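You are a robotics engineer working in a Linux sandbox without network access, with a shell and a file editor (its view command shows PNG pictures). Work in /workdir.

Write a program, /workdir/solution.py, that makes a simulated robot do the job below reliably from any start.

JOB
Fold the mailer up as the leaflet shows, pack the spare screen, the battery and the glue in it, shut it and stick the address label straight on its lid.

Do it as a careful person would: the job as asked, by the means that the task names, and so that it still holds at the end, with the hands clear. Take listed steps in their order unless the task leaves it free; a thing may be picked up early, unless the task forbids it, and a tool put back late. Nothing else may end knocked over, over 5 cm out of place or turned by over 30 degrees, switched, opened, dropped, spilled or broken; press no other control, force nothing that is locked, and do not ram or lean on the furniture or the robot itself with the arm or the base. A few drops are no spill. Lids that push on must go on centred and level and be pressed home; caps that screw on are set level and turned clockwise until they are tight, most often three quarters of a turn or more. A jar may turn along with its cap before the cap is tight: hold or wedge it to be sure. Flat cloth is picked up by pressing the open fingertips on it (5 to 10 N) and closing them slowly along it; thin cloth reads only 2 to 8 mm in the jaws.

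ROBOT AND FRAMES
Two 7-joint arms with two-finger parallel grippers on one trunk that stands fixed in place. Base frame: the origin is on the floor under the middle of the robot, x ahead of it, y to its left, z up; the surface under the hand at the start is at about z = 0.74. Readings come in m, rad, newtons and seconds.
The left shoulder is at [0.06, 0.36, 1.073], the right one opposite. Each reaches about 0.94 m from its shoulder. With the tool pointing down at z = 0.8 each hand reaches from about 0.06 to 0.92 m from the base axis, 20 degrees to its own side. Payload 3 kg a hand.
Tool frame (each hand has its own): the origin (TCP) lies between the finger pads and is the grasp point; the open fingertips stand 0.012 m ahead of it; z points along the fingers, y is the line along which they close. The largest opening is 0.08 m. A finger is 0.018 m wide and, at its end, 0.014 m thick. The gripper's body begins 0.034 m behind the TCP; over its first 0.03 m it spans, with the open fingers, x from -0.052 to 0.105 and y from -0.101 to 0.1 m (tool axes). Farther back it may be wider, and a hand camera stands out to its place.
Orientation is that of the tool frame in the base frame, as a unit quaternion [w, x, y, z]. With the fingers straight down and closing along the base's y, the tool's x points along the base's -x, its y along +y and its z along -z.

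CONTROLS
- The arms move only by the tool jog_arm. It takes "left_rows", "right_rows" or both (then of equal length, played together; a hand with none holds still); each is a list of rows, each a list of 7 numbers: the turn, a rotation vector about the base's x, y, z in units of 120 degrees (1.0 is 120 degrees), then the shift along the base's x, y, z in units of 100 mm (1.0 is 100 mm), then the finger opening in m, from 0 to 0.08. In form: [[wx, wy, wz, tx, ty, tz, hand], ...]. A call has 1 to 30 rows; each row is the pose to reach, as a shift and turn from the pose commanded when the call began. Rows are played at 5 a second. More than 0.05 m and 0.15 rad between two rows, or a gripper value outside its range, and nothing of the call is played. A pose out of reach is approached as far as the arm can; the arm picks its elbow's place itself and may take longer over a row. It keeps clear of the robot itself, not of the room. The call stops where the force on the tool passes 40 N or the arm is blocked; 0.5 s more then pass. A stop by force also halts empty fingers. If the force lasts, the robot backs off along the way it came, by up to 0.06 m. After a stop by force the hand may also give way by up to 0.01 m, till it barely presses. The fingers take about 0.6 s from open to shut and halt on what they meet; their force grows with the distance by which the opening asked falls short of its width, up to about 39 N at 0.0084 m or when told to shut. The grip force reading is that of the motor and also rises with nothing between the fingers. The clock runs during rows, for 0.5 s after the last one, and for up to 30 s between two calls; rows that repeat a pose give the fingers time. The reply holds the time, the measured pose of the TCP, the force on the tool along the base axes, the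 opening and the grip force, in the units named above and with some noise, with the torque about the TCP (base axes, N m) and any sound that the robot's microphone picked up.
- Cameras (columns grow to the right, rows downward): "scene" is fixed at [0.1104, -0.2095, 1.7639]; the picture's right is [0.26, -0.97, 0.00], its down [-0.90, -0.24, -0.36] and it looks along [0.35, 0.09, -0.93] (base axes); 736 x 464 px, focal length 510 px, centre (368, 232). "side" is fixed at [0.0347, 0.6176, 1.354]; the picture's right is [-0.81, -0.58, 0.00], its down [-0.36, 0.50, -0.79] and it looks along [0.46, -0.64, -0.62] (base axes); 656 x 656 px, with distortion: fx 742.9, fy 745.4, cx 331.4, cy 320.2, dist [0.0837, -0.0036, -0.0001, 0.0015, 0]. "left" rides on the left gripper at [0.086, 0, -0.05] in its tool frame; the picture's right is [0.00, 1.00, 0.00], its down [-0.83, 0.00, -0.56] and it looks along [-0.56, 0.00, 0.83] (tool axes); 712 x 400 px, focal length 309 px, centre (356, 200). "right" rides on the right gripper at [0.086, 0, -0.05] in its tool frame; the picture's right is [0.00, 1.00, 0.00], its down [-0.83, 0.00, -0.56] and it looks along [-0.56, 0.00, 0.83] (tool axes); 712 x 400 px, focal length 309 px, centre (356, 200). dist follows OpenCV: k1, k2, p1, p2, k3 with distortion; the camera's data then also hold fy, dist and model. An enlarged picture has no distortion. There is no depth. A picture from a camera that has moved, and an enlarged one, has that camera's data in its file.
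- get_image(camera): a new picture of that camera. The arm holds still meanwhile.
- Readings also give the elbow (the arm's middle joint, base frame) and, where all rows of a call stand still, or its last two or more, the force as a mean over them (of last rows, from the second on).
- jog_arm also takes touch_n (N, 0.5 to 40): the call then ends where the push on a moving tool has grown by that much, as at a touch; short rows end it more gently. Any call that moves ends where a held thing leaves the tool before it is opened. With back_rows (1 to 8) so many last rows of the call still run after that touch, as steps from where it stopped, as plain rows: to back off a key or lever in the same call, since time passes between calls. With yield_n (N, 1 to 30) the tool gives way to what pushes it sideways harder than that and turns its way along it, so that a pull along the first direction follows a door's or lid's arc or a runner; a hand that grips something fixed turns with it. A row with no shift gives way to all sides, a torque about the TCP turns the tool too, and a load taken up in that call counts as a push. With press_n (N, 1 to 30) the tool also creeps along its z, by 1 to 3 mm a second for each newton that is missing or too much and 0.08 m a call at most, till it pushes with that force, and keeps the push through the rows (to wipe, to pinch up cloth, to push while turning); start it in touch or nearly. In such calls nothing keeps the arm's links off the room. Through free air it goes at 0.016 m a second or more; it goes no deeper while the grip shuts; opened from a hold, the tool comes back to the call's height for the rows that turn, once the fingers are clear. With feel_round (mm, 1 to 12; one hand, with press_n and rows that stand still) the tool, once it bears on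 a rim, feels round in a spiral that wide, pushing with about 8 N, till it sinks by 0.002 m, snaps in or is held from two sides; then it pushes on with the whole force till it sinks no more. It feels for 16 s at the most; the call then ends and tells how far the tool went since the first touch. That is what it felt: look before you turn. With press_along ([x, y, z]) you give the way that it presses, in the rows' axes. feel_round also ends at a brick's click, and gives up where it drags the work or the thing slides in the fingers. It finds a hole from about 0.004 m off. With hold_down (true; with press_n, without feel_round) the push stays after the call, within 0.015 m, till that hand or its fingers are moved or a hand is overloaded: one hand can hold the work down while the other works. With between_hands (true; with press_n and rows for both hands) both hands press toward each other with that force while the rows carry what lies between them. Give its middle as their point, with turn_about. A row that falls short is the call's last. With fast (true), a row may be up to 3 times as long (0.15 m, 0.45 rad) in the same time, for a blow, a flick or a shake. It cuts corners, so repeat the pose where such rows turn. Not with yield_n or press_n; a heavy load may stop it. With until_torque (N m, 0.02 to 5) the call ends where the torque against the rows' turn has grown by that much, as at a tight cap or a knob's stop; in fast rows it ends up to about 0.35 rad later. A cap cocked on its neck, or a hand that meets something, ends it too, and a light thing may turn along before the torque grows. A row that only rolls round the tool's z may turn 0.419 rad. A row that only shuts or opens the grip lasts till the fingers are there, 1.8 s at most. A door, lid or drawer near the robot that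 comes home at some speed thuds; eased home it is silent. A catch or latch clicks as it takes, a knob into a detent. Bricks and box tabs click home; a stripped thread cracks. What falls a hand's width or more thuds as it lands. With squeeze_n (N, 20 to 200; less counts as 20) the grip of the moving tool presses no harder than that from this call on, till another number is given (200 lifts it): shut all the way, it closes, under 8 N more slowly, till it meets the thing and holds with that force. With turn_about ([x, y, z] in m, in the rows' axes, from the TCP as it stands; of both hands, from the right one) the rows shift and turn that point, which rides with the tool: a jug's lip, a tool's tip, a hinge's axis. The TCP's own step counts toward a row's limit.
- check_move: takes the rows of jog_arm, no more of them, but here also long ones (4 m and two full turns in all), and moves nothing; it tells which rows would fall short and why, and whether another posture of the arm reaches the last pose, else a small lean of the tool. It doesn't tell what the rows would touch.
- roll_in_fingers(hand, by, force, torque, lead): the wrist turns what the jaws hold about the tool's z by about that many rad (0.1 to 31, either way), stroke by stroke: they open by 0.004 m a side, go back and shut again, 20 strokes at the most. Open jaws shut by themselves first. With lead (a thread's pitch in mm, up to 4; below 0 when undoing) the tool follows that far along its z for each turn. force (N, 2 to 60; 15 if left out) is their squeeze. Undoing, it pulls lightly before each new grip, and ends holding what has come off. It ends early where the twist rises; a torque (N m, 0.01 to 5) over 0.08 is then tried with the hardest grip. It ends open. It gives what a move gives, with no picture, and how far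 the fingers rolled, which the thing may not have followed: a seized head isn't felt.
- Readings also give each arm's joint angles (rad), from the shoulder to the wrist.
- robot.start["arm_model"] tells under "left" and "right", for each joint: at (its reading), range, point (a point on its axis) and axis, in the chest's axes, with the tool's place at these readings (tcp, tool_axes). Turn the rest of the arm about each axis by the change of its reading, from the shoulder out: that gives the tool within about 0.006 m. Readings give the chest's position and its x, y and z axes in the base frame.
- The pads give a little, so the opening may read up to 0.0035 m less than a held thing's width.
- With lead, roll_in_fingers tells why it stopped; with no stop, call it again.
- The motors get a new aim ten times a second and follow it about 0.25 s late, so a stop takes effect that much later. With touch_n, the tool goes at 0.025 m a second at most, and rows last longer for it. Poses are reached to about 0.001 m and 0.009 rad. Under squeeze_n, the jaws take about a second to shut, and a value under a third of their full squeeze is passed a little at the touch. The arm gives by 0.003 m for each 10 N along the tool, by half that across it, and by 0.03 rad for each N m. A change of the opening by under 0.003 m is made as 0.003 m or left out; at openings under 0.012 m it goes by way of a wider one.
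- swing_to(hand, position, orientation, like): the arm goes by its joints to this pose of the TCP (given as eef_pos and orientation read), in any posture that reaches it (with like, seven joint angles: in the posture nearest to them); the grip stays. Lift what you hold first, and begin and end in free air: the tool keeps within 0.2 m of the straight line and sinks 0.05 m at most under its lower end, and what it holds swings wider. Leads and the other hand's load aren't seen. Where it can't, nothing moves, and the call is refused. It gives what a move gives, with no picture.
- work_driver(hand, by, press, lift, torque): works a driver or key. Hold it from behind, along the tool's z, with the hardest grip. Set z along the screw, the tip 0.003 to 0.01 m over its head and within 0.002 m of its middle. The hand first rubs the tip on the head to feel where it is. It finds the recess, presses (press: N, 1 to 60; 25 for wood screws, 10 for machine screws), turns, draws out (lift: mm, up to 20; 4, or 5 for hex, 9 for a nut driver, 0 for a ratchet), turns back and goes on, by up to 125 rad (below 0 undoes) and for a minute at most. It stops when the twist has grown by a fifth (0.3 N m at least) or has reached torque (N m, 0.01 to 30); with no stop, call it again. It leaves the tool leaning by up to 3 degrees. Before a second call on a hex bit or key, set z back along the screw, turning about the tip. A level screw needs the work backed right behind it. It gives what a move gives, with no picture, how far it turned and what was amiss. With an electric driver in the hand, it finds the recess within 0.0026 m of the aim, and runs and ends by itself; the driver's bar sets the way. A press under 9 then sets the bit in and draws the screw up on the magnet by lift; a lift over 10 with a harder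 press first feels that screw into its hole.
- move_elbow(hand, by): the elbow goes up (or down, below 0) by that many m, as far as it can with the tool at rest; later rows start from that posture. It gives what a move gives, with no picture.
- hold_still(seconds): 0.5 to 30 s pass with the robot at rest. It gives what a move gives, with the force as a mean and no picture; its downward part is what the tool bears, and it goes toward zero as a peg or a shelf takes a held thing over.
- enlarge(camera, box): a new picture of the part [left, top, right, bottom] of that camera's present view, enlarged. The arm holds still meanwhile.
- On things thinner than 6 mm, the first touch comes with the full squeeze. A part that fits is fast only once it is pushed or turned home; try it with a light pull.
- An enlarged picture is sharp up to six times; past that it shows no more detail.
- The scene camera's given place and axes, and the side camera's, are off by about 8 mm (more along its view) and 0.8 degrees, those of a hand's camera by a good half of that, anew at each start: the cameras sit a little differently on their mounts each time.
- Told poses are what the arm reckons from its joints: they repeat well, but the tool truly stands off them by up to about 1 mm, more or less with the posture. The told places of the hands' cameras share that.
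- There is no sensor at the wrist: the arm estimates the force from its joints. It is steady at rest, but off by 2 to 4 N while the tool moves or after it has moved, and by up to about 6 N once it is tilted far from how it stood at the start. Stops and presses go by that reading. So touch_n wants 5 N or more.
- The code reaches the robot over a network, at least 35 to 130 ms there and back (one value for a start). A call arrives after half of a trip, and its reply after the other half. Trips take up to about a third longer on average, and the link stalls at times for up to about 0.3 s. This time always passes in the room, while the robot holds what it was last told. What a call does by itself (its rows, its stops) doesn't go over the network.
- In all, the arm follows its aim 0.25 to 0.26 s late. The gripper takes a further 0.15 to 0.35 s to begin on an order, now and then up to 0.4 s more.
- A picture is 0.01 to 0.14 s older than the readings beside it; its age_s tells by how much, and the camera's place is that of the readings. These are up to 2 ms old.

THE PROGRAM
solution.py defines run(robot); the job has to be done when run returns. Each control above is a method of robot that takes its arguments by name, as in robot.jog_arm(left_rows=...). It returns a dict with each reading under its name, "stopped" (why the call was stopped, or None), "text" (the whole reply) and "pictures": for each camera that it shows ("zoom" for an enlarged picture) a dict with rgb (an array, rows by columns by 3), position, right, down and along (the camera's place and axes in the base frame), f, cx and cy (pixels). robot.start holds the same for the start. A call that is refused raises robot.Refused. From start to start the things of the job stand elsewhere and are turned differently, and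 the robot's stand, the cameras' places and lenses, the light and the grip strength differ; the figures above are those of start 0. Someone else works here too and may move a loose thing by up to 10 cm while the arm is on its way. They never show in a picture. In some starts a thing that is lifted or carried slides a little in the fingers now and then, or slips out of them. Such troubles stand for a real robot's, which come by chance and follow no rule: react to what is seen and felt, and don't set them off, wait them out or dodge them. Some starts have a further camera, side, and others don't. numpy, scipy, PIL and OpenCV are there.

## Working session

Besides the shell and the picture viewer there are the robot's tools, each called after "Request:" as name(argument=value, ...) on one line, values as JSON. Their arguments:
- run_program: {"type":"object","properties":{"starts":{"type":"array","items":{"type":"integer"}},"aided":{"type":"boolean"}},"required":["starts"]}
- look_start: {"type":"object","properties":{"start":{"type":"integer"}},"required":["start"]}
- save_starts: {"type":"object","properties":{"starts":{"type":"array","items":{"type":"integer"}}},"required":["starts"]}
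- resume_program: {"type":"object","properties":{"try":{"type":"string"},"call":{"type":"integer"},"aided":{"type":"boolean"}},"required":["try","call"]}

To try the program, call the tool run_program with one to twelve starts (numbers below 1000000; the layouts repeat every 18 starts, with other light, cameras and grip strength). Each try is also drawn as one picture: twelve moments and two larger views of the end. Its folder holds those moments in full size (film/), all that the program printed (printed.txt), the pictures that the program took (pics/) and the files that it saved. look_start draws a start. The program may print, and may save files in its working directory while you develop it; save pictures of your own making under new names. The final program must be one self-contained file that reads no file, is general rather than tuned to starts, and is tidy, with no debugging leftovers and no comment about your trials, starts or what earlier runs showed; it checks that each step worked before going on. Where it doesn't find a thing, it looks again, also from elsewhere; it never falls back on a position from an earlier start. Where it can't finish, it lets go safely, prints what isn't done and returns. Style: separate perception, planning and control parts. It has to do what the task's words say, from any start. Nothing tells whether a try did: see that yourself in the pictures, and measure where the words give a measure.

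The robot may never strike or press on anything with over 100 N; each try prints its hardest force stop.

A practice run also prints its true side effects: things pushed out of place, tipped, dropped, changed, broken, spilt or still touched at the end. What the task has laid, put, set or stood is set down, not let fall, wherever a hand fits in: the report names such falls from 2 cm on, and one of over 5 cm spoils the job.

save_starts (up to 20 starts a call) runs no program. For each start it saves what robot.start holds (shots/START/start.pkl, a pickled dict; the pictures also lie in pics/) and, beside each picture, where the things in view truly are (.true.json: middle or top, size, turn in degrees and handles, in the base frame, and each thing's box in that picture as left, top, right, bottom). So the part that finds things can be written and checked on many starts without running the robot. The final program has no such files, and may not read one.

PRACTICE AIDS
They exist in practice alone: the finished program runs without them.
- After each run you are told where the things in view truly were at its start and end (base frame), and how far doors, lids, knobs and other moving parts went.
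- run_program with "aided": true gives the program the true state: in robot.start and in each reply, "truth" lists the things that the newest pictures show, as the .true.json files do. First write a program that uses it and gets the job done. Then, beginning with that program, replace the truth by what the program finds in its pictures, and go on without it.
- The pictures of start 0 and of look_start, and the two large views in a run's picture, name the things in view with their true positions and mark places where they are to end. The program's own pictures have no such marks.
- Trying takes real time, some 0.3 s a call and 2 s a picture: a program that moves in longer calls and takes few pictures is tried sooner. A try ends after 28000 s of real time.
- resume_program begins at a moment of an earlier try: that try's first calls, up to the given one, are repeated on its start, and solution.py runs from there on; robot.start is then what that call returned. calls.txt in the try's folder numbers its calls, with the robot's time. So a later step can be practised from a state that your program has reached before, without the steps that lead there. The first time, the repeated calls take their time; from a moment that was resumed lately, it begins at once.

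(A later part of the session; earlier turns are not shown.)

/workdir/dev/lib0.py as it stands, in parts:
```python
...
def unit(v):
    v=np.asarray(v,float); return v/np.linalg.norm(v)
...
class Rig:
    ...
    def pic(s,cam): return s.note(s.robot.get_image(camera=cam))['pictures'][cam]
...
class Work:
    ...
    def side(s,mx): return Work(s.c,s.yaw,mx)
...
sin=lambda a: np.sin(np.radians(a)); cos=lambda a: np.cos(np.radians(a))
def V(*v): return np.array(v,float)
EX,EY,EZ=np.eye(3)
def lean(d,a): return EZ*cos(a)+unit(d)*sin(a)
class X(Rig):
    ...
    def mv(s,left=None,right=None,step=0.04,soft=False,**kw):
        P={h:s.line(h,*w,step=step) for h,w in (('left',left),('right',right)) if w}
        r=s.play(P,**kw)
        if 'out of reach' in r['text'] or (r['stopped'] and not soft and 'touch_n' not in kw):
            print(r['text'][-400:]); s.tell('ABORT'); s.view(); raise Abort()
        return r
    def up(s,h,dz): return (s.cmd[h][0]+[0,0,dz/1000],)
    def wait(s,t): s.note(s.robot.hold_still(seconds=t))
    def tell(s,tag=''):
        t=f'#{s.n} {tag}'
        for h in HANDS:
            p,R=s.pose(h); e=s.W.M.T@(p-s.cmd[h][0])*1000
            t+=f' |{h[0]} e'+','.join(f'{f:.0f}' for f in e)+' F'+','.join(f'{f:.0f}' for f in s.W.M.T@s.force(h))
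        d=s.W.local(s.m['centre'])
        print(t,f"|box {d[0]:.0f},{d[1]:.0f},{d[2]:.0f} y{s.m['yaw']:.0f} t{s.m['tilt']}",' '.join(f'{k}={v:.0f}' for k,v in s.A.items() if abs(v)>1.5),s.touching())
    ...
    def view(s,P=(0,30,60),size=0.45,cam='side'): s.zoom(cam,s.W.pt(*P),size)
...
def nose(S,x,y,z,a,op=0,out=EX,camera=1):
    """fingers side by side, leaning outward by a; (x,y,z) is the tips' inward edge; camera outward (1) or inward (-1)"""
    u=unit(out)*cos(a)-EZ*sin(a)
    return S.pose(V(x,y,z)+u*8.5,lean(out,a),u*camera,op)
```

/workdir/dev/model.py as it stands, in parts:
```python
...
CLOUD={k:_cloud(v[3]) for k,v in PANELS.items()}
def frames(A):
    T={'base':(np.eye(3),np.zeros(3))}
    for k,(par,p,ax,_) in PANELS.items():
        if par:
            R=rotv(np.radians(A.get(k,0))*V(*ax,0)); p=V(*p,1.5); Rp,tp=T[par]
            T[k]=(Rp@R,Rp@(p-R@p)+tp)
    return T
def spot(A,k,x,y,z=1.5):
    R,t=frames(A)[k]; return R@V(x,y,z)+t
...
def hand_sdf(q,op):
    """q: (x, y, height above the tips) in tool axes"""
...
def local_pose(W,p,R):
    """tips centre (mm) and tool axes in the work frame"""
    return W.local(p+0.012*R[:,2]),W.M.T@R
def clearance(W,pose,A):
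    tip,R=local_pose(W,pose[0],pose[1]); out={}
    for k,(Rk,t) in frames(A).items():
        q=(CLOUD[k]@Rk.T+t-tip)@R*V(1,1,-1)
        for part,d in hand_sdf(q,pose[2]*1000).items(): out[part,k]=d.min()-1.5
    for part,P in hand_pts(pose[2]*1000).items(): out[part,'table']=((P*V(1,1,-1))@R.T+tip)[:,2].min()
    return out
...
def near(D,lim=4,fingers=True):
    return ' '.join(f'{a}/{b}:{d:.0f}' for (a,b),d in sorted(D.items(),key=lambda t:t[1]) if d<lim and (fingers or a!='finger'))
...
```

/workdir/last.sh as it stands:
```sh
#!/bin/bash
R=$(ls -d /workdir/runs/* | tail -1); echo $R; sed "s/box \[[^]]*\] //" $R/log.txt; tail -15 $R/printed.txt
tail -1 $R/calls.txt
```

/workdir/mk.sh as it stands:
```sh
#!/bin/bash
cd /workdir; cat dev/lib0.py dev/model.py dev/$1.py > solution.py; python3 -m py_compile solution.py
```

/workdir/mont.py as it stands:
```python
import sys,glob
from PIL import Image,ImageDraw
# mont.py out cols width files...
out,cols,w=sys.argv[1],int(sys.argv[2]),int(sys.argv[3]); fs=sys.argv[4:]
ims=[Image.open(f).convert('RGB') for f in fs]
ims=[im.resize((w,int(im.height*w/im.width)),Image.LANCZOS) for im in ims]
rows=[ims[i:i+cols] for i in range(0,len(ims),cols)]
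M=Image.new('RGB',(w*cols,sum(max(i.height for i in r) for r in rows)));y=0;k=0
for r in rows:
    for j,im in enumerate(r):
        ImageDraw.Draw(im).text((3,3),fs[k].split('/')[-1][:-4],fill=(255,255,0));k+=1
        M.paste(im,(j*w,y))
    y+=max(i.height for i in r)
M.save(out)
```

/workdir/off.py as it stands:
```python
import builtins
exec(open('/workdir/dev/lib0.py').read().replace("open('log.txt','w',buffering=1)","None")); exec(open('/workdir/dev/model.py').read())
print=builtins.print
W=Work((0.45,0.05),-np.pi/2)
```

```bash
cd /workdir; ./last.sh
```

```text
/workdir/runs/056_start14
#1 preload |l e-2,7,3 F-2,15,1 |r e-0,-5,0 F-0,-14,4 |box -0,-7,2 y-86 t0 F=15 [l T:-2 LID:0 table:0] [r F:-1]
#2 lifted |l e-2,5,4 F-0,15,4 |r e-0,-6,0 F-1,-13,4 |box -1,-8,1 y-86 t0 T=13 F=15 [l T:-2 LID:0] [r F:-2]
#3 lifted |l e-2,5,3 F-1,11,6 |r e-0,-6,0 F-0,-12,3 |box -0,-7,2 y-86 t0 T=36 F=15 [l T:-2] [r F:-1]
#4 released |l e-1,0,-0 F-1,-1,-0 |r e0,-0,0 F0,-1,-0 |box -0,-1,2 y-86 t0 T=14 F=15 [r F:-1]
#6 ready |l e-0,-1,-0 F-0,-1,1 |r e0,-1,0 F1,-0,1 |box -0,-2,1 y-86 t0 T=15 F=15 [l T:-2]
#7 50 |l e-1,2,2 F-1,4,2 |r e-0,-3,1 F1,-7,2 |box 0,2,6 y-86 t5 T=17 F=41 B=5 [l T:0] [r F:-7]
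#8 90 |l e-1,2,1 F-1,4,2 |r e-0,-2,0 F2,-5,1 |box 0,2,5 y-86 t4 T=16 F=84 B=4 [l T:-0] [r F:-3]
#9 141 |l e-2,3,2 F-1,7,2 |r e-1,-4,1 F-0,-10,6 |box -1,3,4 y-86 t3 T=17 F=139 Rfe=-4 Lfe=-4 B=3 [l T:-1] [r F:2] [arms blade/hand:40]
#11 released |l e-1,-0,-0 F-2,0,1 |r e0,0,1 F-0,-0,-1 |box -0,-2,2 y-86 t0 T=15 F=84 [l T:-1]
#12 done |l e-0,-0,-0 F-2,-0,1 |r e-0,-1,0 F2,-0,-0 |box -0,-2,2 y-86 t0 T=15 F=84 
#14 hold |l e-0,-1,0 F-1,-1,0 |r e0,0,7 F-1,-8,19 |box 0,0,2 y-86 t0 T=15 F=84 [r Riw:0]
#16 10 |l e-0,-1,-0 F-1,1,2 |r e0,0,7 F-1,-8,17 |box 0,0,2 y-86 t0 T=24 F=84 LID=8 B=7 [l T:-1] [r Riw:0]
#17 30 |l e-1,-1,-1 F-1,1,-0 |r e0,0,7 F-2,-8,17 |box -0,-1,2 y-86 t0 T=24 F=84 LID=14 B=24 [l T:0] [r Riw:1]
#18 60 |l e-0,-0,-0 F-1,1,-0 |r e0,0,7 F-1,-8,18 |box -0,-1,2 y-86 t0 T=22 F=84 LID=13 B=55 [l T:1] [r Riw:-0]
#19 90 |l e-1,-0,-0 F-0,-1,1 |r e0,0,7 F-1,-8,19 |box -0,-1,2 y-86 t0 T=21 F=84 LID=11 B=87 [l T:0] [r Riw:0]
#20 120 |l e-1,-0,0 F-3,-1,0 |r e0,0,7 F-1,-8,19 |box -0,-1,2 y-86 t0 T=19 F=84 LID=9 B=87 [r Riw:0]
#21 140 |l e-1,-1,0 F-2,-2,3 |r e0,0,7 F-1,-9,20 |box -0,-1,2 y-86 t0 T=19 F=84 LID=14 B=87 [r Riw:0]
#23 held |l e-1,-1,0 F-1,-1,2 |r e0,0,7 F-1,-8,19 |box 0,0,2 y-86 t0 T=20 F=84 LID=13 B=87 Rbe=-3 [r Riw:0]
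#24 released |l e-0,-0,-0 F-0,-3,-0 |r e0,1,7 F-1,-8,20 |box 0,0,2 y-86 t0 T=15 F=84 B=80 [r Riw:0]
#25 done |l e-1,-1,0 F-2,-2,-0 |r e0,1,7 F-1,-7,19 |box 0,0,2 y-86 t0 T=15 F=84 B=80 [r Riw:0]
50 121.5 s enlarge
```

```bash
cd /workdir; ls runs/056_start14/pics; python3 mont.py /tmp/m.png 2 560 runs/056_start14/pics/*zoom.png; tail -4 runs/056_start14/calls.txt
```

```text
063_zoom.json
063_zoom.png
068_zoom.json
068_zoom.png
47 117.4 s hold_still
48 120.3 s jog_arm
49 121.5 s jog_arm
50 121.5 s enlarge
```

View /tmp/m.png

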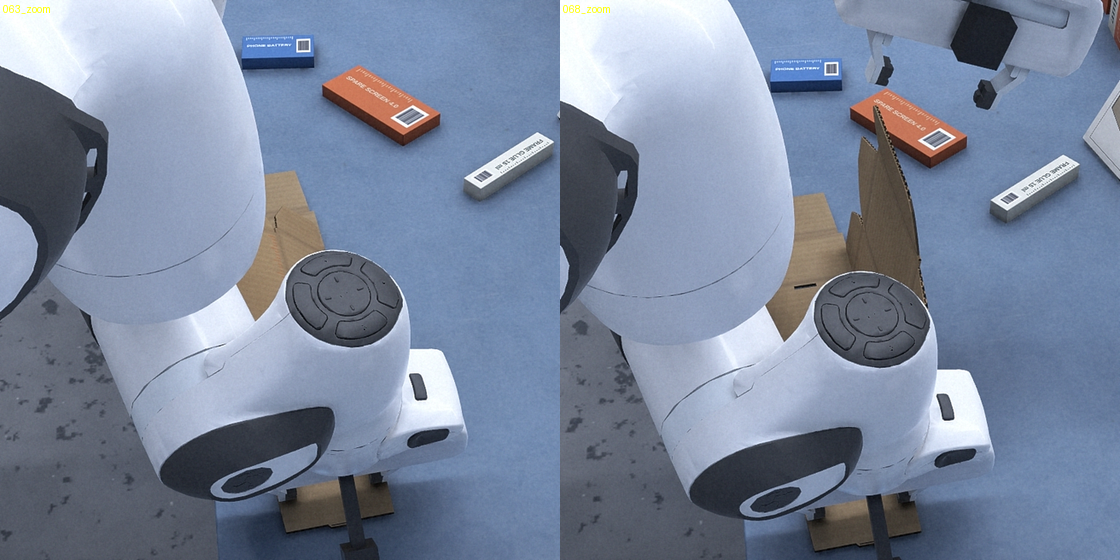

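```bash
cd /workdir; cat >> dev/model.py <<'EOF'
def touch_gap(W,pose,A,k):
    tip,R=local_pose(W,pose[0],pose[1]); Rk,t=frames(A)[k]
    return hand_sdf((CLOUD[k]@Rk.T+t-tip)@R*V(1,1,-1),pose[2]*1000)['finger'].min()-1.5
def peg(S,p,a,op,toward=-EY):
    """inner finger's tip centre at p; closing along x; leaning toward the front by a; camera to the front"""
    return S.pose(V(*p)+EX*(op/2+6.6),lean(toward,a),toward,op)
def ear_stroke(S,W,side,k,A,ths,r,z,a,op):
    out=[]; sy=1 if k=='be' else -1
    for th in ths:
        B=dict(A); B[side+k]=th; rr=r(th) if callable(r) else r; zz=z(th) if callable(z) else z
        P=lambda d: spot({**B,'R'+k:th},'R'+k,85+rr,sy*(49+zz),1.5-d)
        d=30
        while d>-15 and touch_gap(W,peg(S,P(d),a,op),B,side+k)>0: d-=0.5
        out.append((th,P(d),peg(S,P(d),a,op),B))
    return out
EOF
cat > /tmp/a.py <<'EOF'
exec(open('/workdir/off.py').read())
A=dict(F=84,B=80,T=15)
S=W.side(1)
for k,r,z,a,op in (('fe',32,38,5,80),('be',34,35,30,80)):
    for th,p,pose,B in ear_stroke(S,W,'R',k,A,(0,15,30,45,60,75,90,105,120,135),r,z,a,op):
        print(k,th,p.round(),near(clearance(W,pose,B),12))
    A['R'+k]=80
EOF
python3 /tmp/a.py
```

```text
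fe 0 [117. -63.  38.] finger/Rfe:-0
fe 15 [120. -58.  39.] finger/Rfe:-0
fe 30 [121. -51.  39.] finger/Rfe:-0
fe 45 [120. -43.  40.] finger/Rfe:-0
fe 60 [115. -34.  41.] finger/Rfe:-0
fe 75 [108. -26.  42.] finger/Rfe:-0
fe 90 [101. -21.  43.] finger/Rfe:-0
fe 105 [ 93. -18.  43.] finger/Rfe:-0
fe 120 [ 84. -17.  43.] finger/Rfe:-0
fe 135 [ 74. -19.  43.] finger/Rfe:-0
be 0 [119.  85.  31.] slab/Rwing:-10 slab/LID:-10 finger/Rbe:-6 finger/Rwing:1 slab/B:2 slab/Rbe:3 box/Rwing:5 finger/B:12
be 15 [126.  75.  32.] finger/Rbe:-5 slab/Rwing:-3 slab/LID:-3 finger/Rwing:3 slab/Rbe:7 slab/B:9 box/Rwing:12
be 30 [129.  64.  34.] finger/Rbe:-4 slab/Rwing:8 slab/LID:8 slab/Rbe:11
be 45 [130.  52.  36.] finger/Rbe:-1
be 60 [124.  38.  39.] finger/Rbe:-0
be 75 [111.  27.  41.] finger/Rbe:-0
be 90 [98. 22. 42.] finger/Rbe:-0 finger/Rfe:11
be 105 [87. 20. 42.] finger/Rbe:-0 finger/Rfe:9
be 120 [77. 21. 42.] finger/Rbe:-0
be 135 [68. 24. 41.] finger/Rbe:-0
```

```bash
cd /workdir; python3 - <<'EOF'
import re
s=open('dev/model.py').read()
s=s[:s.index('def peg(')]
s+='''def peg(S,p,az,a,op,f=1):
    """one finger's tip centre at p; leaning by a toward azimuth az, camera that way"""
    d=V(cos(az),sin(az),0); return S.pose(V(*p)+f*np.cross(EZ,d)*(op/2+6.6),lean(d,a),d,op)
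def ear_touch(S,W,side,k,A,th,r,z,att):
    sy=1 if k=='be' else -1; B=dict(A); B[side+k]=th
    P=lambda d: spot({**B,'R'+k:th},'R'+k,85+r,sy*(49+z),1.5-d)
    lo,hi=-5,45
    for _ in range(7):
        d=(lo+hi)/2
        if touch_gap(W,peg(S,P(d),*att),B,side+k)>0: hi=d
        else: lo=d
    return P(d),peg(S,P(d),*att),B
'''
open('dev/model.py','w').write(s)
EOF
cat > /tmp/a.py <<'EOF'
exec(open('/workdir/off.py').read())
A=dict(F=84,B=80,T=15,Rfe=80)
S=W.side(1)
for th in (0,20,40,60,80):
  res=[]
  for az in (20,0,-20,-40,-60,-90):
    for a in (20,30,38):
      for r,z in ((36,30),(36,40),(30,40)):
        p,pose,B=ear_touch(S,W,'R','be',A,th,r,z,(az,a,80))
        D=clearance(W,pose,B); D.pop(('finger','Rbe'))
        res.append((round(min(D.values())),az,a,r,z,p.round(),near(D,min(D.values())+2)))
  res.sort(key=lambda t:-t[0])
  print(th); [print('   ',*t) for t in res[:7]]
EOF
python3 /tmp/a.py
```

```text
0
    15 20 38 36 40 [121.  69.  39.] slab/Rwing:15 box/Rwing:16
    14 0 38 36 40 [121.  71.  38.] slab/Rwing:14
    13 -20 38 36 40 [121.  76.  37.] slab/Rwing:13
    11 20 38 30 40 [115.  70.  38.] slab/Rwing:11
    10 20 30 36 30 [121.  70.  28.] slab/Rwing:10
    9 20 38 36 30 [121.  70.  28.] cam/table:9
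    9 0 30 36 30 [121.  74.  28.] slab/Rwing:9
20
    15 -60 38 36 40 [129.  71.  38.] box/Rwing:15 cam/Riw:16 slab/Rwing:17
    12 -60 30 36 40 [128.  68.  39.] slab/Rwing:12 box/Rwing:13
    11 -60 38 30 40 [124.  76.  37.] slab/Rwing:11 box/Rwing:13
    10 -40 30 36 30 [127.  65.  29.] box/Rwing:10
    10 -60 30 36 30 [131.  74.  28.] slab/Rbe:10
    9 -40 38 36 30 [127.  65.  29.] cam/table:9 cam/Riw:10
    8 -40 38 36 40 [126.  62.  40.] box/Rwing:8
40
    17 -90 30 36 40 [131.  54.  41.] box/Rwing:17 slab/LID:18 slab/Rwing:18 finger/Rwing:19
    17 -90 38 36 40 [133.  57.  41.] slab/Rbe:17
    13 -90 20 36 40 [128.  51.  42.] slab/Rwing:13 slab/LID:13 box/Rwing:14 finger/Rwing:14
    12 -90 30 30 40 [128.  60.  40.] slab/LID:12 slab/Rwing:12 finger/Rwing:13 box/Rwing:14
    12 -90 38 30 40 [131.  64.  40.] slab/Rbe:12
    8 -90 20 36 30 [132.  54.  31.] slab/Rwing:8 slab/LID:8 slab/Rbe:9
    8 -90 30 36 30 [136.  59.  30.] slab/Rbe:8
60
    18 -90 38 30 40 [123.  43.  43.] box/Rwing:18 slab/Rfe:19 slab/Rbe:20
    17 -90 38 36 40 [122.  36.  44.] slab/Rfe:17
    15 -90 30 36 30 [125.  36.  34.] slab/Rfe:15
    15 -90 30 36 40 [122.  36.  44.] box/Rwing:15
    11 -90 20 36 30 [124.  35.  34.] box/Rwing:11
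    10 -90 30 30 40 [120.  42.  43.] box/Rwing:10
    8 -90 38 36 30 [125.  36.  34.] slab/Rfe:8
80
    19 -90 30 30 40 [107.  30.  46.] box/Rwing:19 finger/Rfe:20
    15 -90 30 36 40 [105.  23.  47.] finger/Rfe:15
    15 -90 38 30 40 [107.  30.  46.] slab/Rfe:15 finger/Rfe:16
    12 -90 20 36 30 [108.  22.  37.] box/Rwing:12 finger/Rfe:14
    12 -90 20 36 40 [105.  23.  47.] box/Rwing:12
    11 -90 38 36 40 [106.  24.  47.] finger/Rfe:11 slab/Rfe:13
    9 -60 38 30 40 [102.  29.  46.] slab/Rfe:9 box/Rwing:9
```

```bash
cd /workdir; cat >> dev/model.py <<'EOF'
def back_att(th): return (np.interp(th,(0,10,20,35),(-10,-42,-62,-90)),np.interp(th,(30,60),(36,30)),80)
def ear_path(S,W,side,k,A,ths):
    return [ear_touch(S,W,side,k,A,th,35 if k=='be' else 32,np.interp(th,(40,80),(39,35)) if k=='be' else 36,back_att(th) if k=='be' else (-90,5,80)) for th in ths]
EOF
cat > /tmp/a.py <<'EOF'
exec(open('/workdir/off.py').read())
S=W.side(1)
for Bv in (80,84):
  A=dict(F=84,B=Bv,T=15,Rfe=80)
  for p,pose,B in ear_path(S,W,'R','be',A,(-10,0,5,10,15,20,27,35,45,60,75,90,105,120,137)):
    D=clearance(W,pose,B); D.pop(('finger','Rbe')); print(B['Rbe'],p.round(),near(D,11))
EOF
python3 /tmp/a.py
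cat > dev/z3.py <<'EOF'
def main(robot):
    g=X(robot,14); W=g.W; g.A.update(F=84,B=80,T=15)
    for side,mx,h,o in (('L',-1,'left','right'),('R',1,'right','left')):
        S=W.side(mx); O=W.side(-mx)
        hold=lambda z: nose(O,178,0,z+17*sin(15),15,60,out=EX,camera=1)
        if side=='R':
            g.mv(right=[nose(S,178,0,20,15,60),nose(S,200,0,100,15,60)])
            g.mv(left=[hold(110),hold(8)]); g.mv(left=[hold(-3)],step=0.003)
        else: g.cmd['right']=list(hold(-4))
        go=lambda *P,**k: g.mv(**{h:list(P)},**k)
        if side=='L': go(g.up(h,40),peg(S,(170,20,260),-90,5,80))
        go(peg(S,(150,-75,120),-90,5,80),peg(S,(120,-72,36),-90,5,80))
        for ths in ((0,15,30,45),(60,75,90),(105,120,130,137)):
            go(*[q[1] for q in ear_path(S,W,side,'fe',g.A,ths)],step=0.012); g.tell(ths)
        g.wait(15)
        go(*[q[1] for q in ear_path(S,W,side,'fe',g.A,(120,100,80,60))],step=0.012); g.tell('released')
        go(g.up(h,45),peg(S,(175,20,85),*back_att(0)),peg(S,(170,85,50),*back_att(0)),peg(S,(125,85,38),*back_att(0))); g.tell('behind')
        for ths in ((0,5,10,15,20,27,35),(45,60,75,90),(105,120,130,137)):
            go(*[q[1] for q in ear_path(S,W,side,'be',g.A,ths)],step=0.012); g.tell(ths)
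        g.wait(15)
        go(*[q[1] for q in ear_path(S,W,side,'be',g.A,(120,100,80,60))],step=0.012); g.tell('released')
        go(peg(S,(150,20,90),-90,25,80),peg(S,(190,0,120),-90,10,80)); g.tell('done')
    g.view((0,0,60),0.45)
EOF
./mk.sh z3
```

```text
-10 [116.  82.  35.] slab/Rwing:7
0 [120.  74.  37.] 
5 [122.  74.  37.] 
10 [124.  76.  36.] 
15 [126.  74.  37.] 
20 [128.  72.  37.] 
27 [131.  68.  38.] 
35 [133.  63.  39.] 
45 [130.  51.  40.] 
60 [123.  37.  41.] 
75 [111.  26.  42.] 
90 [98. 21. 42.] finger/Rfe:10
105 [87. 19. 42.] finger/Rfe:9
120 [76. 20. 42.] 
137 [66. 24. 41.] 
-10 [116.  78.  38.] slab/Rwing:6
0 [120.  69.  39.] slab/Rwing:10
5 [122.  70.  38.] slab/Rwing:10
10 [124.  72.  38.] slab/Rwing:11
15 [126.  70.  39.] 
20 [128.  68.  39.] 
27 [130.  64.  39.] 
35 [132.  59.  40.] 
45 [129.  48.  40.] 
60 [122.  34.  40.] box/Rwing:11
75 [111.  24.  40.] 
90 [98. 18. 40.] finger/Rfe:7
105 [87. 16. 40.] finger/Rfe:5 slab/Rfe:11
120 [77. 17. 40.] finger/Rfe:10
137 [67. 21. 40.] 
```

Request:
resume_program(try="056_start14", call=49, aided=true)

```text
start 14: the program ran to its end; ended at 242 s after 31 calls; force stops 0; side effects: order mailer left inner is still touched; picture: runs/057_start14/film.png
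truly, at the start (base frame, m): mailer middle [0.449, 0.106, 0.741], turned -86.0 degrees; spare screen middle [0.583, 0.398, 0.748], turned -55.0 degrees; mailer inside top [0.453, 0.106, 0.743], turned -86.0 degrees; battery middle [0.48, 0.523, 0.748], turned -6.0 degrees; glue middle [0.7, 0.265, 0.749], turned -145.0 degrees; address label middle [0.588, -0.326, 0.815], turned -82.0 degrees; mailer left inner wall middle [0.435, 0.297, 0.741], turned to -0.0 degrees (shut 90.0, open 0.0); label feeder middle [0.628, -0.32, 0.777], turned -82.0 degrees; mailer right lid wing middle [0.616, 0.017, 0.741], turned to 0.0 degrees (shut 90.0, open 0.0); mailer left wall top middle [0.437, 0.262, 0.741], turned to -0.0 degrees (shut 90.0, open 0.0); mailer right back ear middle [0.536, 0.005, 0.741], turned to 0.0 degrees (shut 90.0, open 0.0); mailer left outer wall middle [0.44, 0.226, 0.741], turned to -0.0 degrees (shut 90.0, open 0.0); mailer right inner wall middle [0.463, -0.086, 0.741], turned to -0.0 degrees (shut 90.0, open 0.0); mailer left back ear middle [0.521, 0.217, 0.741], turned to 0.0 degrees (shut 90.0, open 0.0); mailer right wall top middle [0.46, -0.051, 0.741], turned to -0.0 degrees (shut 90.0, open 0.0); mailer right outer wall middle [0.457, -0.015, 0.741], turned to -0.0 degrees (shut 90.0, open 0.0)
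truly, at the end (base frame, m): mailer middle [0.506, 0.061, 0.742], turned -80.0 degrees; spare screen middle [0.583, 0.398, 0.748], turned -55.0 degrees; mailer inside top [0.51, 0.062, 0.743], turned -80.0 degrees; battery middle [0.48, 0.523, 0.748], turned -6.0 degrees; glue middle [0.7, 0.265, 0.749], turned -145.0 degrees; address label middle [0.588, -0.326, 0.815], turned -82.0 degrees; mailer left inner wall middle [0.471, 0.25, 0.741], turned to 0.1 degrees (shut 90.0, open 0.0); mailer left wall top middle [0.478, 0.216, 0.741], turned to -0.1 degrees (shut 90.0, open 0.0); mailer left outer wall middle [0.484, 0.18, 0.742], turned to -0.0 degrees (shut 90.0, open 0.0); mailer left front ear middle [0.447, 0.152, 0.775], turned to 46.2 degrees (shut 90.0, open 0.0); mailer left back ear middle [0.549, 0.177, 0.769], turned to -1.0 degrees (shut 90.0, open 0.0); mailer right front ear middle [0.47, -0.054, 0.772], turned to 1.4 degrees (shut 90.0, open 0.0); mailer right inner wall middle [0.541, -0.127, 0.742], turned to 0.4 degrees (shut 90.0, open 0.0); mailer right wall top middle [0.534, -0.093, 0.742], turned to -0.4 degrees (shut 90.0, open 0.0); mailer right outer wall middle [0.528, -0.058, 0.742], turned to 0.0 degrees (shut 90.0, open 0.0); mailer left lid wing middle [0.585, 0.178, 0.841], turned to 0.1 degrees (shut 90.0, open 0.0)
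truly, parts that move: mailer left inner wall turns from 90 (shut) to 0 (open) degrees: -0 at the start, -0 to 3 on the way, 0.1 at the end; mailer right lid wing turns from 90 (shut) to 0 (open) degrees: 0 at the start, 0 to 3.6 on the way, 3.6 at the end; mailer left wall top turns from 90 (shut) to 0 (open) degrees: -0 at the start, -0.2 to 3.9 on the way, -0.1 at the end; mailer right back ear turns from 90 (shut) to 0 (open) degrees: 0 at the start, -3.3 to 0.2 on the way, -1 at the end; mailer left outer wall turns from 90 (shut) to 0 (open) degrees: -0 at the start, -9.6 to -0 on the way, -0 at the end; mailer right inner wall turns from 90 (shut) to 0 (open) degrees: -0 at the start, -0 to 0.7 on the way, 0.4 at the end; mailer left back ear turns from 90 (shut) to 0 (open) degrees: 0 at the start, -1.2 to 0 on the way, -1 at the end; mailer right wall top turns from 90 (shut) to 0 (open) degrees: -0 at the start, -0.7 to -0 on the way, -0.4 at the end
```

```bash
cd /workdir; ./last.sh
```

```text
/workdir/runs/057_start14
#3 (0, 15, 30, 45) |l e-0,0,0 F-2,-2,-1 |r e-0,1,7 F-2,-6,19 |box 0,2,3 y-86 t1 T=15 F=84 B=80 Lfe=13 [l Lfe:-10] [r Riw:-1]
#4 (60, 75, 90) |l e-5,0,1 F-14,-2,4 |r e2,2,7 F3,-1,18 |box 3,8,6 y-88 t3 Row=3 T=15 F=84 B=80 Lfe=45 Ltop=4 Liw=3 Low=-10 [l Lfe:-10] [r Riw:-4]
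#5 (105, 120, 130, 137) |l e-7,2,2 F-20,-0,7 |r e4,2,7 F10,-1,18 |box 21,16,5 y-90 t2 Row=2 T=15 F=84 B=80 Lfe=74 Low=-7 [l Lfe:-6] [r Riw:-3 Rtop:1]
#7 released |l e0,1,-0 F-0,-1,0 |r e3,2,7 F8,-0,17 |box 21,16,2 y-90 t0 T=15 F=84 B=80 Lfe=46 [r Riw:-0]
#8 behind |l e1,0,-1 F-2,-2,1 |r e3,2,7 F7,-0,18 |box 20,16,2 y-90 t0 T=15 F=84 B=80 Lfe=46 [r Riw:-0]
#9 (0, 5, 10, 15, 20, 27, 35) |l e0,0,0 F-1,0,1 |r e3,2,7 F7,-1,19 |box 20,16,2 y-90 t0 T=15 F=84 B=80 Lfe=46 [r Riw:-0]
#10 (45, 60, 75, 90) |l e1,0,0 F-1,1,2 |r e3,2,7 F6,-0,17 |box 20,16,2 y-90 t0 T=15 F=84 B=80 Lfe=46 [l Lfe:1] [r Riw:-0]
#11 (105, 120, 130, 137) |l e1,0,-0 F-2,2,1 |r e3,2,7 F7,-1,18 |box 20,16,2 y-90 t0 T=15 F=84 B=80 Lfe=46 [r Riw:-0]
#13 released |l e1,-0,-0 F-1,-0,0 |r e2,2,7 F6,-1,18 |box 20,16,2 y-90 t0 T=15 F=84 B=80 Lfe=46 [r Riw:-0]
#14 done |l e0,-0,-1 F0,1,1 |r e2,2,7 F6,-0,18 |box 20,16,2 y-90 t0 T=15 F=84 B=77 Lfe=46 [r Riw:-0]
#19 (0, 15, 30, 45) |l e0,1,5 F-1,-5,19 |r e-0,-0,1 F2,-1,-1 |box 19,21,2 y-88 t0 T=15 Rfe=3 F=84 B=77 Lfe=46 [l Liw:-0 table:1] [r Rfe:-3 F:-1]
#20 (60, 75, 90) |l e-0,2,5 F-1,-2,18 |r e0,-0,1 F1,0,0 |box 19,34,2 y-85 t0 T=15 F=93 B=77 Lfe=46 [l Liw:0 table:1] [r Rfe:-0 F:-0]
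#21 (105, 120, 130, 137) |l e-0,2,5 F-2,-1,17 |r e0,-0,1 F1,-2,0 |box 19,44,2 y-83 t0 T=15 F=91 B=77 Lfe=46 [l Liw:-0 table:1] [r F:-1]
#23 released |l e-0,2,5 F-2,-2,17 |r e0,-0,1 F1,-1,1 |box 19,45,2 y-82 t0 T=15 F=84 B=77 Lfe=46 [l Liw:-0 table:1]
#24 behind |l e-2,2,5 F-4,-1,16 |r e-1,-0,1 F1,1,0 |box 17,55,2 y-80 t0 T=15 Rwing=4 F=84 B=77 Lfe=46 [l Liw:-0 table:1] [r box/Rwing:-15]
#25 (0, 5, 10, 15, 20, 27, 35) |l e-1,2,5 F-4,-0,16 |r e-0,-1,2 F-0,-0,-0 |box 17,55,2 y-80 t0 T=15 Rwing=4 F=84 B=77 Lfe=46 [l Liw:-0 table:1]
#26 (45, 60, 75, 90) |l e-1,2,5 F-3,0,16 |r e-0,0,1 F-1,-0,0 |box 17,55,2 y-80 t0 T=15 Rwing=4 F=76 B=77 Lfe=46 [l Liw:-0 table:1] [r F:1]
#27 (105, 120, 130, 137) |l e-1,2,5 F-4,-0,16 |r e-0,0,1 F1,0,0 |box 17,55,2 y-80 t0 T=15 Rwing=4 F=75 B=77 Lfe=46 [l Liw:-0 table:1]
#29 released |l e-1,2,5 F-4,-1,17 |r e0,-1,1 F1,0,-1 |box 18,55,2 y-80 t0 T=15 Rwing=4 F=75 B=77 Lfe=46 [l Liw:-0 table:1]
#30 done |l e-1,2,5 F-4,-1,14 |r e-1,-1,1 F-1,0,0 |box 18,55,2 y-80 t0 T=15 Rwing=4 F=75 B=77 Lfe=46 [l Liw:0 table:1]
80 242.4 s enlarge
```

```bash
cd /workdir; ls runs/057_start14/film runs/057_start14/pics; sed -n 49,58p runs/057_start14/calls.txt; python3 mont.py /tmp/m.png 1 800 runs/057_start14/pics/*zoom.png
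```

```text
runs/057_start14/film:
00_42s.png
01_54s.png
02_60s.png
03_86s.png
04_98s.png
05_117s.png
06_132s.png
07_147s.png
08_176s.png
09_210s.png
10_222s.png
11_242s.png

runs/057_start14/pics:
108_zoom.json
108_zoom.png
49 121.5 s jog_arm
50 124.8 s jog_arm
51 127.6 s jog_arm
52 129.0 s jog_arm
53 130.1 s jog_arm
54 131.5 s jog_arm
55 147.1 s hold_still
56 148.9 s jog_arm
57 153.1 s jog_arm
58 157.1 s jog_arm
```

View /workdir/runs/057_start14/film.png

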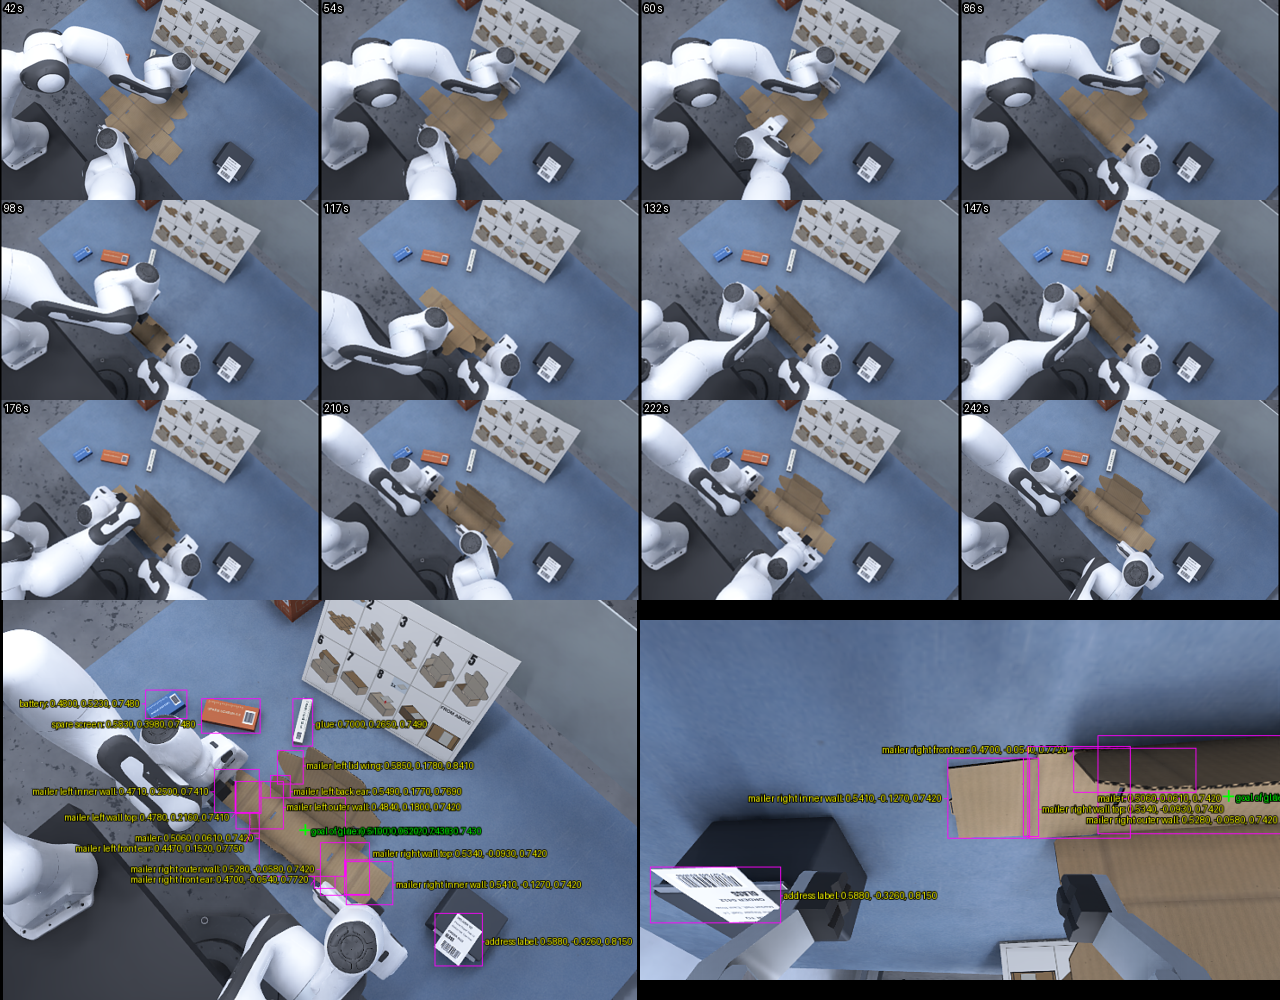

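```bash
cd /workdir; cat > dev/z4.py <<'EOF'
def main(robot):
    g=X(robot,14); W=g.W; g.A.update(F=84,B=80,T=15); S=W.side(-1); g.cmd['left'][2]=0.08
    g.pic('left')
    for th in (0,15,30,45,60):
        g.mv(left=[q[1] for q in ear_path(S,W,'L','fe',g.A,(th,))],step=0.005); g.tell(th)
        if th>=15: g.pic('left')
EOF
./mk.sh z4
```

```text
(no output)
```

Request:
resume_program(try="057_start14", call=51, aided=true)

```text
start 14: the program ran to its end; ended at 133 s after 10 calls; force stops 0; side effects: order mailer left front ear is still touched; order mailer right inner is still touched; picture: runs/058_start14/film.png
truly, at the start (base frame, m): mailer middle [0.449, 0.106, 0.741], turned -86.0 degrees; spare screen middle [0.583, 0.398, 0.748], turned -55.0 degrees; mailer inside top [0.453, 0.106, 0.743], turned -86.0 degrees; battery middle [0.48, 0.523, 0.748], turned -6.0 degrees; glue middle [0.7, 0.265, 0.749], turned -145.0 degrees; address label middle [0.588, -0.326, 0.815], turned -82.0 degrees; mailer left inner wall middle [0.435, 0.297, 0.741], turned to -0.0 degrees (shut 90.0, open 0.0); label feeder middle [0.628, -0.32, 0.777], turned -82.0 degrees; mailer right lid wing middle [0.616, 0.017, 0.741], turned to 0.0 degrees (shut 90.0, open 0.0); mailer left wall top middle [0.437, 0.262, 0.741], turned to -0.0 degrees (shut 90.0, open 0.0); mailer right back ear middle [0.536, 0.005, 0.741], turned to 0.0 degrees (shut 90.0, open 0.0); mailer left outer wall middle [0.44, 0.226, 0.741], turned to -0.0 degrees (shut 90.0, open 0.0); mailer right inner wall middle [0.463, -0.086, 0.741], turned to -0.0 degrees (shut 90.0, open 0.0); mailer left back ear middle [0.521, 0.217, 0.741], turned to 0.0 degrees (shut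 90.0, open 0.0); mailer right wall top middle [0.46, -0.051, 0.741], turned to -0.0 degrees (shut 90.0, open 0.0); mailer right outer wall middle [0.457, -0.015, 0.741], turned to -0.0 degrees (shut 90.0, open 0.0)
truly, at the end (base frame, m): mailer middle [0.453, 0.075, 0.744], turned -87.0 degrees; spare screen middle [0.583, 0.398, 0.748], turned -55.0 degrees; mailer inside top [0.457, 0.075, 0.746], turned -87.0 degrees; battery middle [0.48, 0.523, 0.748], turned -6.0 degrees; glue middle [0.7, 0.265, 0.749], turned -145.0 degrees; address label middle [0.588, -0.326, 0.815], turned -82.0 degrees; mailer right inner wall middle [0.464, -0.117, 0.741], turned to 0.4 degrees (shut 90.0, open 0.0); mailer right wall top middle [0.462, -0.082, 0.741], turned to -0.4 degrees (shut 90.0, open 0.0); mailer left front ear middle [0.414, 0.176, 0.775], turned to 24.6 degrees (shut 90.0, open 0.0); mailer left wall top middle [0.444, 0.231, 0.744], turned to 0.5 degrees (shut 90.0, open 0.0); mailer left inner wall middle [0.442, 0.266, 0.743], turned to 0.4 degrees (shut 90.0, open 0.0); mailer right outer wall middle [0.46, -0.046, 0.741], turned to 1.7 degrees (shut 90.0, open 0.0); mailer left outer wall middle [0.446, 0.196, 0.745], turned to -4.3 degrees (shut 90.0, open 0.0); mailer right front ear middle [0.417, -0.035, 0.771], turned to -1.0 degrees (shut 90.0, open 0.0); mailer right back ear middle [0.514, -0.029, 0.771], turned to -1.2 degrees (shut 90.0, open 0.0); mailer left back ear middle [0.502, 0.183, 0.778], turned to -1.2 degrees (shut 90.0, open 0.0)
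truly, parts that move: mailer left inner wall turns from 90 (shut) to 0 (open) degrees: -0 at the start, -0 to 0.4 on the way, 0.4 at the end; mailer right lid wing turns from 90 (shut) to 0 (open) degrees: 0 at the start, 0 to 0.1 on the way, 0.1 at the end; mailer left wall top turns from 90 (shut) to 0 (open) degrees: -0 at the start, -0 to 0.5 on the way, 0.5 at the end; mailer right back ear turns from 90 (shut) to 0 (open) degrees: 0 at the start, -1.2 to 0 on the way, -1.2 at the end; mailer left outer wall turns from 90 (shut) to 0 (open) degrees: -0 at the start, -4.3 to -0 on the way, -4.3 at the end; mailer right inner wall turns from 90 (shut) to 0 (open) degrees: -0 at the start, -0 to 0.5 on the way, 0.4 at the end; mailer left back ear turns from 90 (shut) to 0 (open) degrees: 0 at the start, -1.2 to 0 on the way, -1.2 at the end; mailer right wall top turns from 90 (shut) to 0 (open) degrees: -0 at the start, -0.5 to -0 on the way, -0.4 at the end
```

```bash
cd /workdir; ./last.sh; R=$(ls -d runs/* | tail -1); python3 mont.py /tmp/m.png 2 640 $(ls $R/pics/*left.png | tail -4)
```

```text
/workdir/runs/058_start14
#2 0 |l e0,0,1 F-1,-1,1 |r e0,0,0 F-1,-8,20 |box 0,0,2 y-86 t0 F=84 B=80 T=15 [l Lfe:1] [r Riw:0]
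#3 15 |l e1,0,0 F-1,-2,0 |r e0,0,0 F-2,-7,18 |box 0,0,2 y-86 t0 Lfe=5 F=84 B=80 T=15 [l Lfe:-3] [r Riw:0]
#5 30 |l e0,-0,0 F0,-2,1 |r e0,0,0 F-2,-7,19 |box 0,1,2 y-86 t0 Lfe=7 F=84 B=80 T=15 [l Lfe:-7] [r Riw:0]
#7 45 |l e-0,0,-0 F-3,-3,3 |r e0,0,0 F-2,-6,18 |box 0,2,2 y-86 t1 Lfe=13 F=84 B=80 T=15 [l Lfe:-10] [r Riw:-1]
#9 60 |l e-1,-0,1 F-4,-3,2 |r e0,1,0 F-2,-6,18 |box 0,3,4 y-87 t2 Lfe=25 Row=2 Low=-4 F=84 B=80 T=15 [l Lfe:-10] [r Riw:-2]
61 133.1 s get_image
```

View /tmp/m.png

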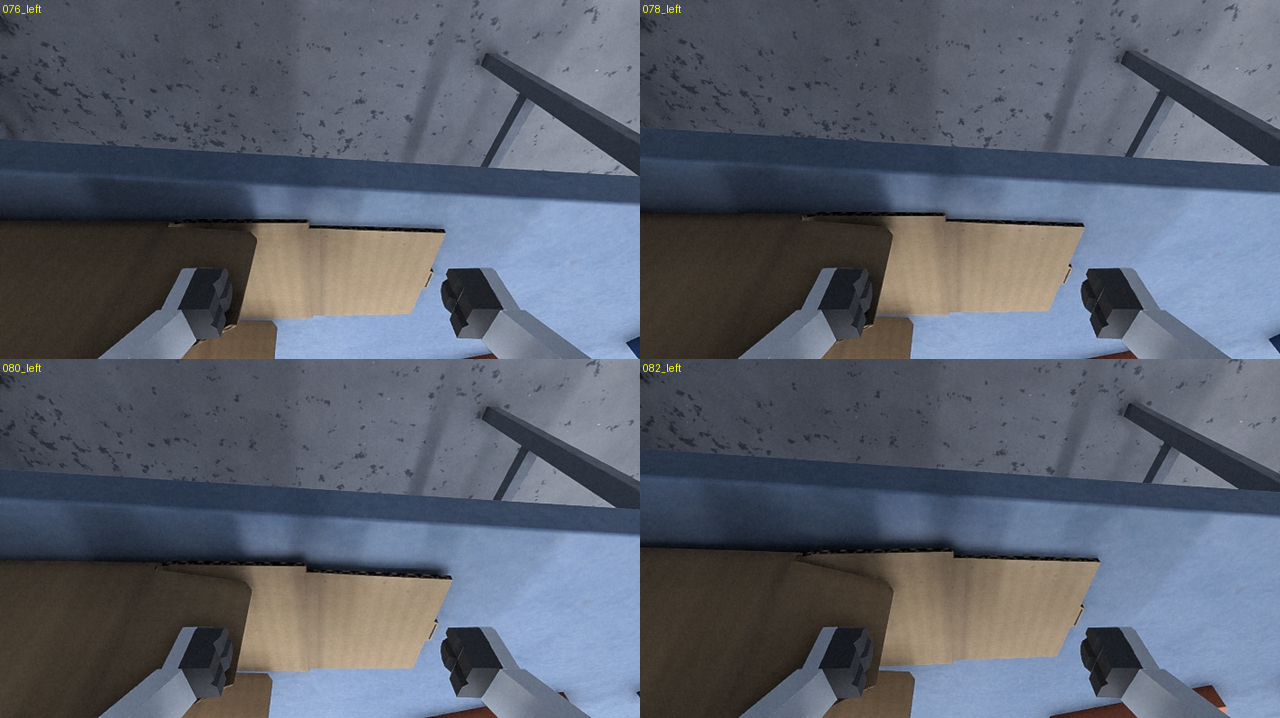

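```bash
cd /workdir; python3 - <<'EOF'
s=open('dev/model.py').read()
s=s[:s.index('def peg(')]
s+='''def corner(S,p,up,cam,op,fy,fx):
    """the tips' point (fx toward the camera, fy along EZ x cam) at p"""
    up=unit(up); c=unit(cam-up*(up@cam)); return S.pose(V(*p)-c*fx-np.cross(up,c)*fy,up,c,op)
def az(a): return V(cos(a),sin(a),0)
def back_ear(S,A,th,r=36,back=0):
    psi=-np.clip(th-10,0,90); z=np.interp(th,(15,55),(15,28)); op=55
    p=spot({**A,'Rbe':th},'Rbe',85+r,49+z,-back)
    return corner(S,p,lean(az(psi),np.interp(th,(60,100),(30,28))),az(psi),op,op/2,-8.5)
def front_ear(S,A,th,r=36,back=0):
    z=np.interp(th,(15,55),(17,24))
    p=spot({**A,'Rfe':th},'Rfe',85+r,-49-z,-back)
    return corner(S,p,V(0.4,-0.33,1),-EY,0,-13.3,np.interp(th,(80,100),(-8.5,8.5)))
def contact(W,pose,A,k):
    tip,R=local_pose(W,pose[0],pose[1]); Rk,t=frames(A)[k]
    d=hand_sdf((CLOUD[k]@Rk.T+t-tip)@R*V(1,1,-1),pose[2]*1000)['finger']-1.5; i=d.argmin()
    return d[i].round(),(np.abs(CLOUD[k][i,:2])-(85,49)).round()
'''
open('dev/model.py','w').write(s)
EOF
cat > /tmp/a.py <<'EOF'
exec(open('/workdir/off.py').read())
S=W.side(1)
A=dict(F=84,B=84,T=15)
for k,f in (('Rbe',back_ear),('Rfe',front_ear)):
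  for th in (-12,0,10,20,30,45,60,75,90,105,120,137):
    B={**A,k:max(th,0)}; pose=f(S,A,th)
    D=clearance(W,pose,B); D.pop(('finger',k)); print(k,th,contact(W,pose,B,k),near(D,11))
  A[k]=80
EOF
python3 /tmp/a.py
```

```text
Rbe -12 (np.float64(5.0), array([45., 35.])) box/Rwing:-1 finger/Row:4 finger/table:7 cam/table:8 wrist/Rwing:9 slab/Rfe:10 slab/Rbe:10
Rbe 0 (np.float64(-2.0), array([45., 31.])) finger/Row:5 box/Rwing:7 finger/table:8 cam/table:9
Rbe 10 (np.float64(-0.0), array([45., 31.])) finger/Row:5 finger/table:8 cam/table:10
Rbe 20 (np.float64(-0.0), array([40., 24.])) slab/Rfe:4 finger/Row:7 finger/Rfe:8 finger/table:10
Rbe 30 (np.float64(0.0), array([40., 28.])) slab/Rfe:-1 finger/Rfe:-1
Rbe 45 (np.float64(0.0), array([40., 32.])) slab/Rfe:-7 finger/Rfe:-5 finger/F:-1 slab/F:-1
Rbe 60 (np.float64(0.0), array([36., 28.])) slab/F:-5 finger/F:-4 slab/Rfe:-1 finger/Rfe:6
Rbe 75 (np.float64(0.0), array([36., 28.])) slab/F:-4 finger/F:3
Rbe 90 (np.float64(0.0), array([36., 28.])) slab/F:3
Rbe 105 (np.float64(0.0), array([36., 28.])) 
Rbe 120 (np.float64(0.0), array([36., 28.])) 
Rbe 137 (np.float64(-0.0), array([36., 28.])) cam/F:9
Rfe -12 (np.float64(7.0), array([36., 16.])) finger/table:3 finger/Row:9 slab/table:10
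Rfe 0 (np.float64(-0.0), array([40., 16.])) finger/table:4 finger/Row:6 slab/Rfe:8 finger/Rtop:10 slab/table:11
Rfe 10 (np.float64(-0.0), array([36., 16.])) finger/table:4 finger/Row:5 slab/Rfe:8 finger/Rtop:9
Rfe 20 (np.float64(-0.0), array([36., 20.])) finger/Row:4 finger/table:6 slab/Rfe:8 finger/Rtop:11
Rfe 30 (np.float64(-0.0), array([36., 20.])) finger/Row:5 finger/table:8 slab/Rfe:9
Rfe 45 (np.float64(0.0), array([36., 24.])) finger/Row:9 slab/Rfe:10 slab/F:10
Rfe 60 (np.float64(-0.0), array([36., 24.])) slab/F:8 slab/Rfe:9 finger/Row:11
Rfe 75 (np.float64(-0.0), array([36., 24.])) slab/Rfe:6 slab/F:6
Rfe 90 (np.float64(-1.0), array([28., 24.])) slab/Rfe:5
Rfe 105 (np.float64(-0.0), array([29., 58.])) slab/Rfe:5 finger/Rbe:6
Rfe 120 (np.float64(-1.0), array([31., 57.])) slab/Rfe:3 finger/Rbe:8
Rfe 137 (np.float64(-3.0), array([31., 57.])) slab/Rfe:0 slab/F:7
```

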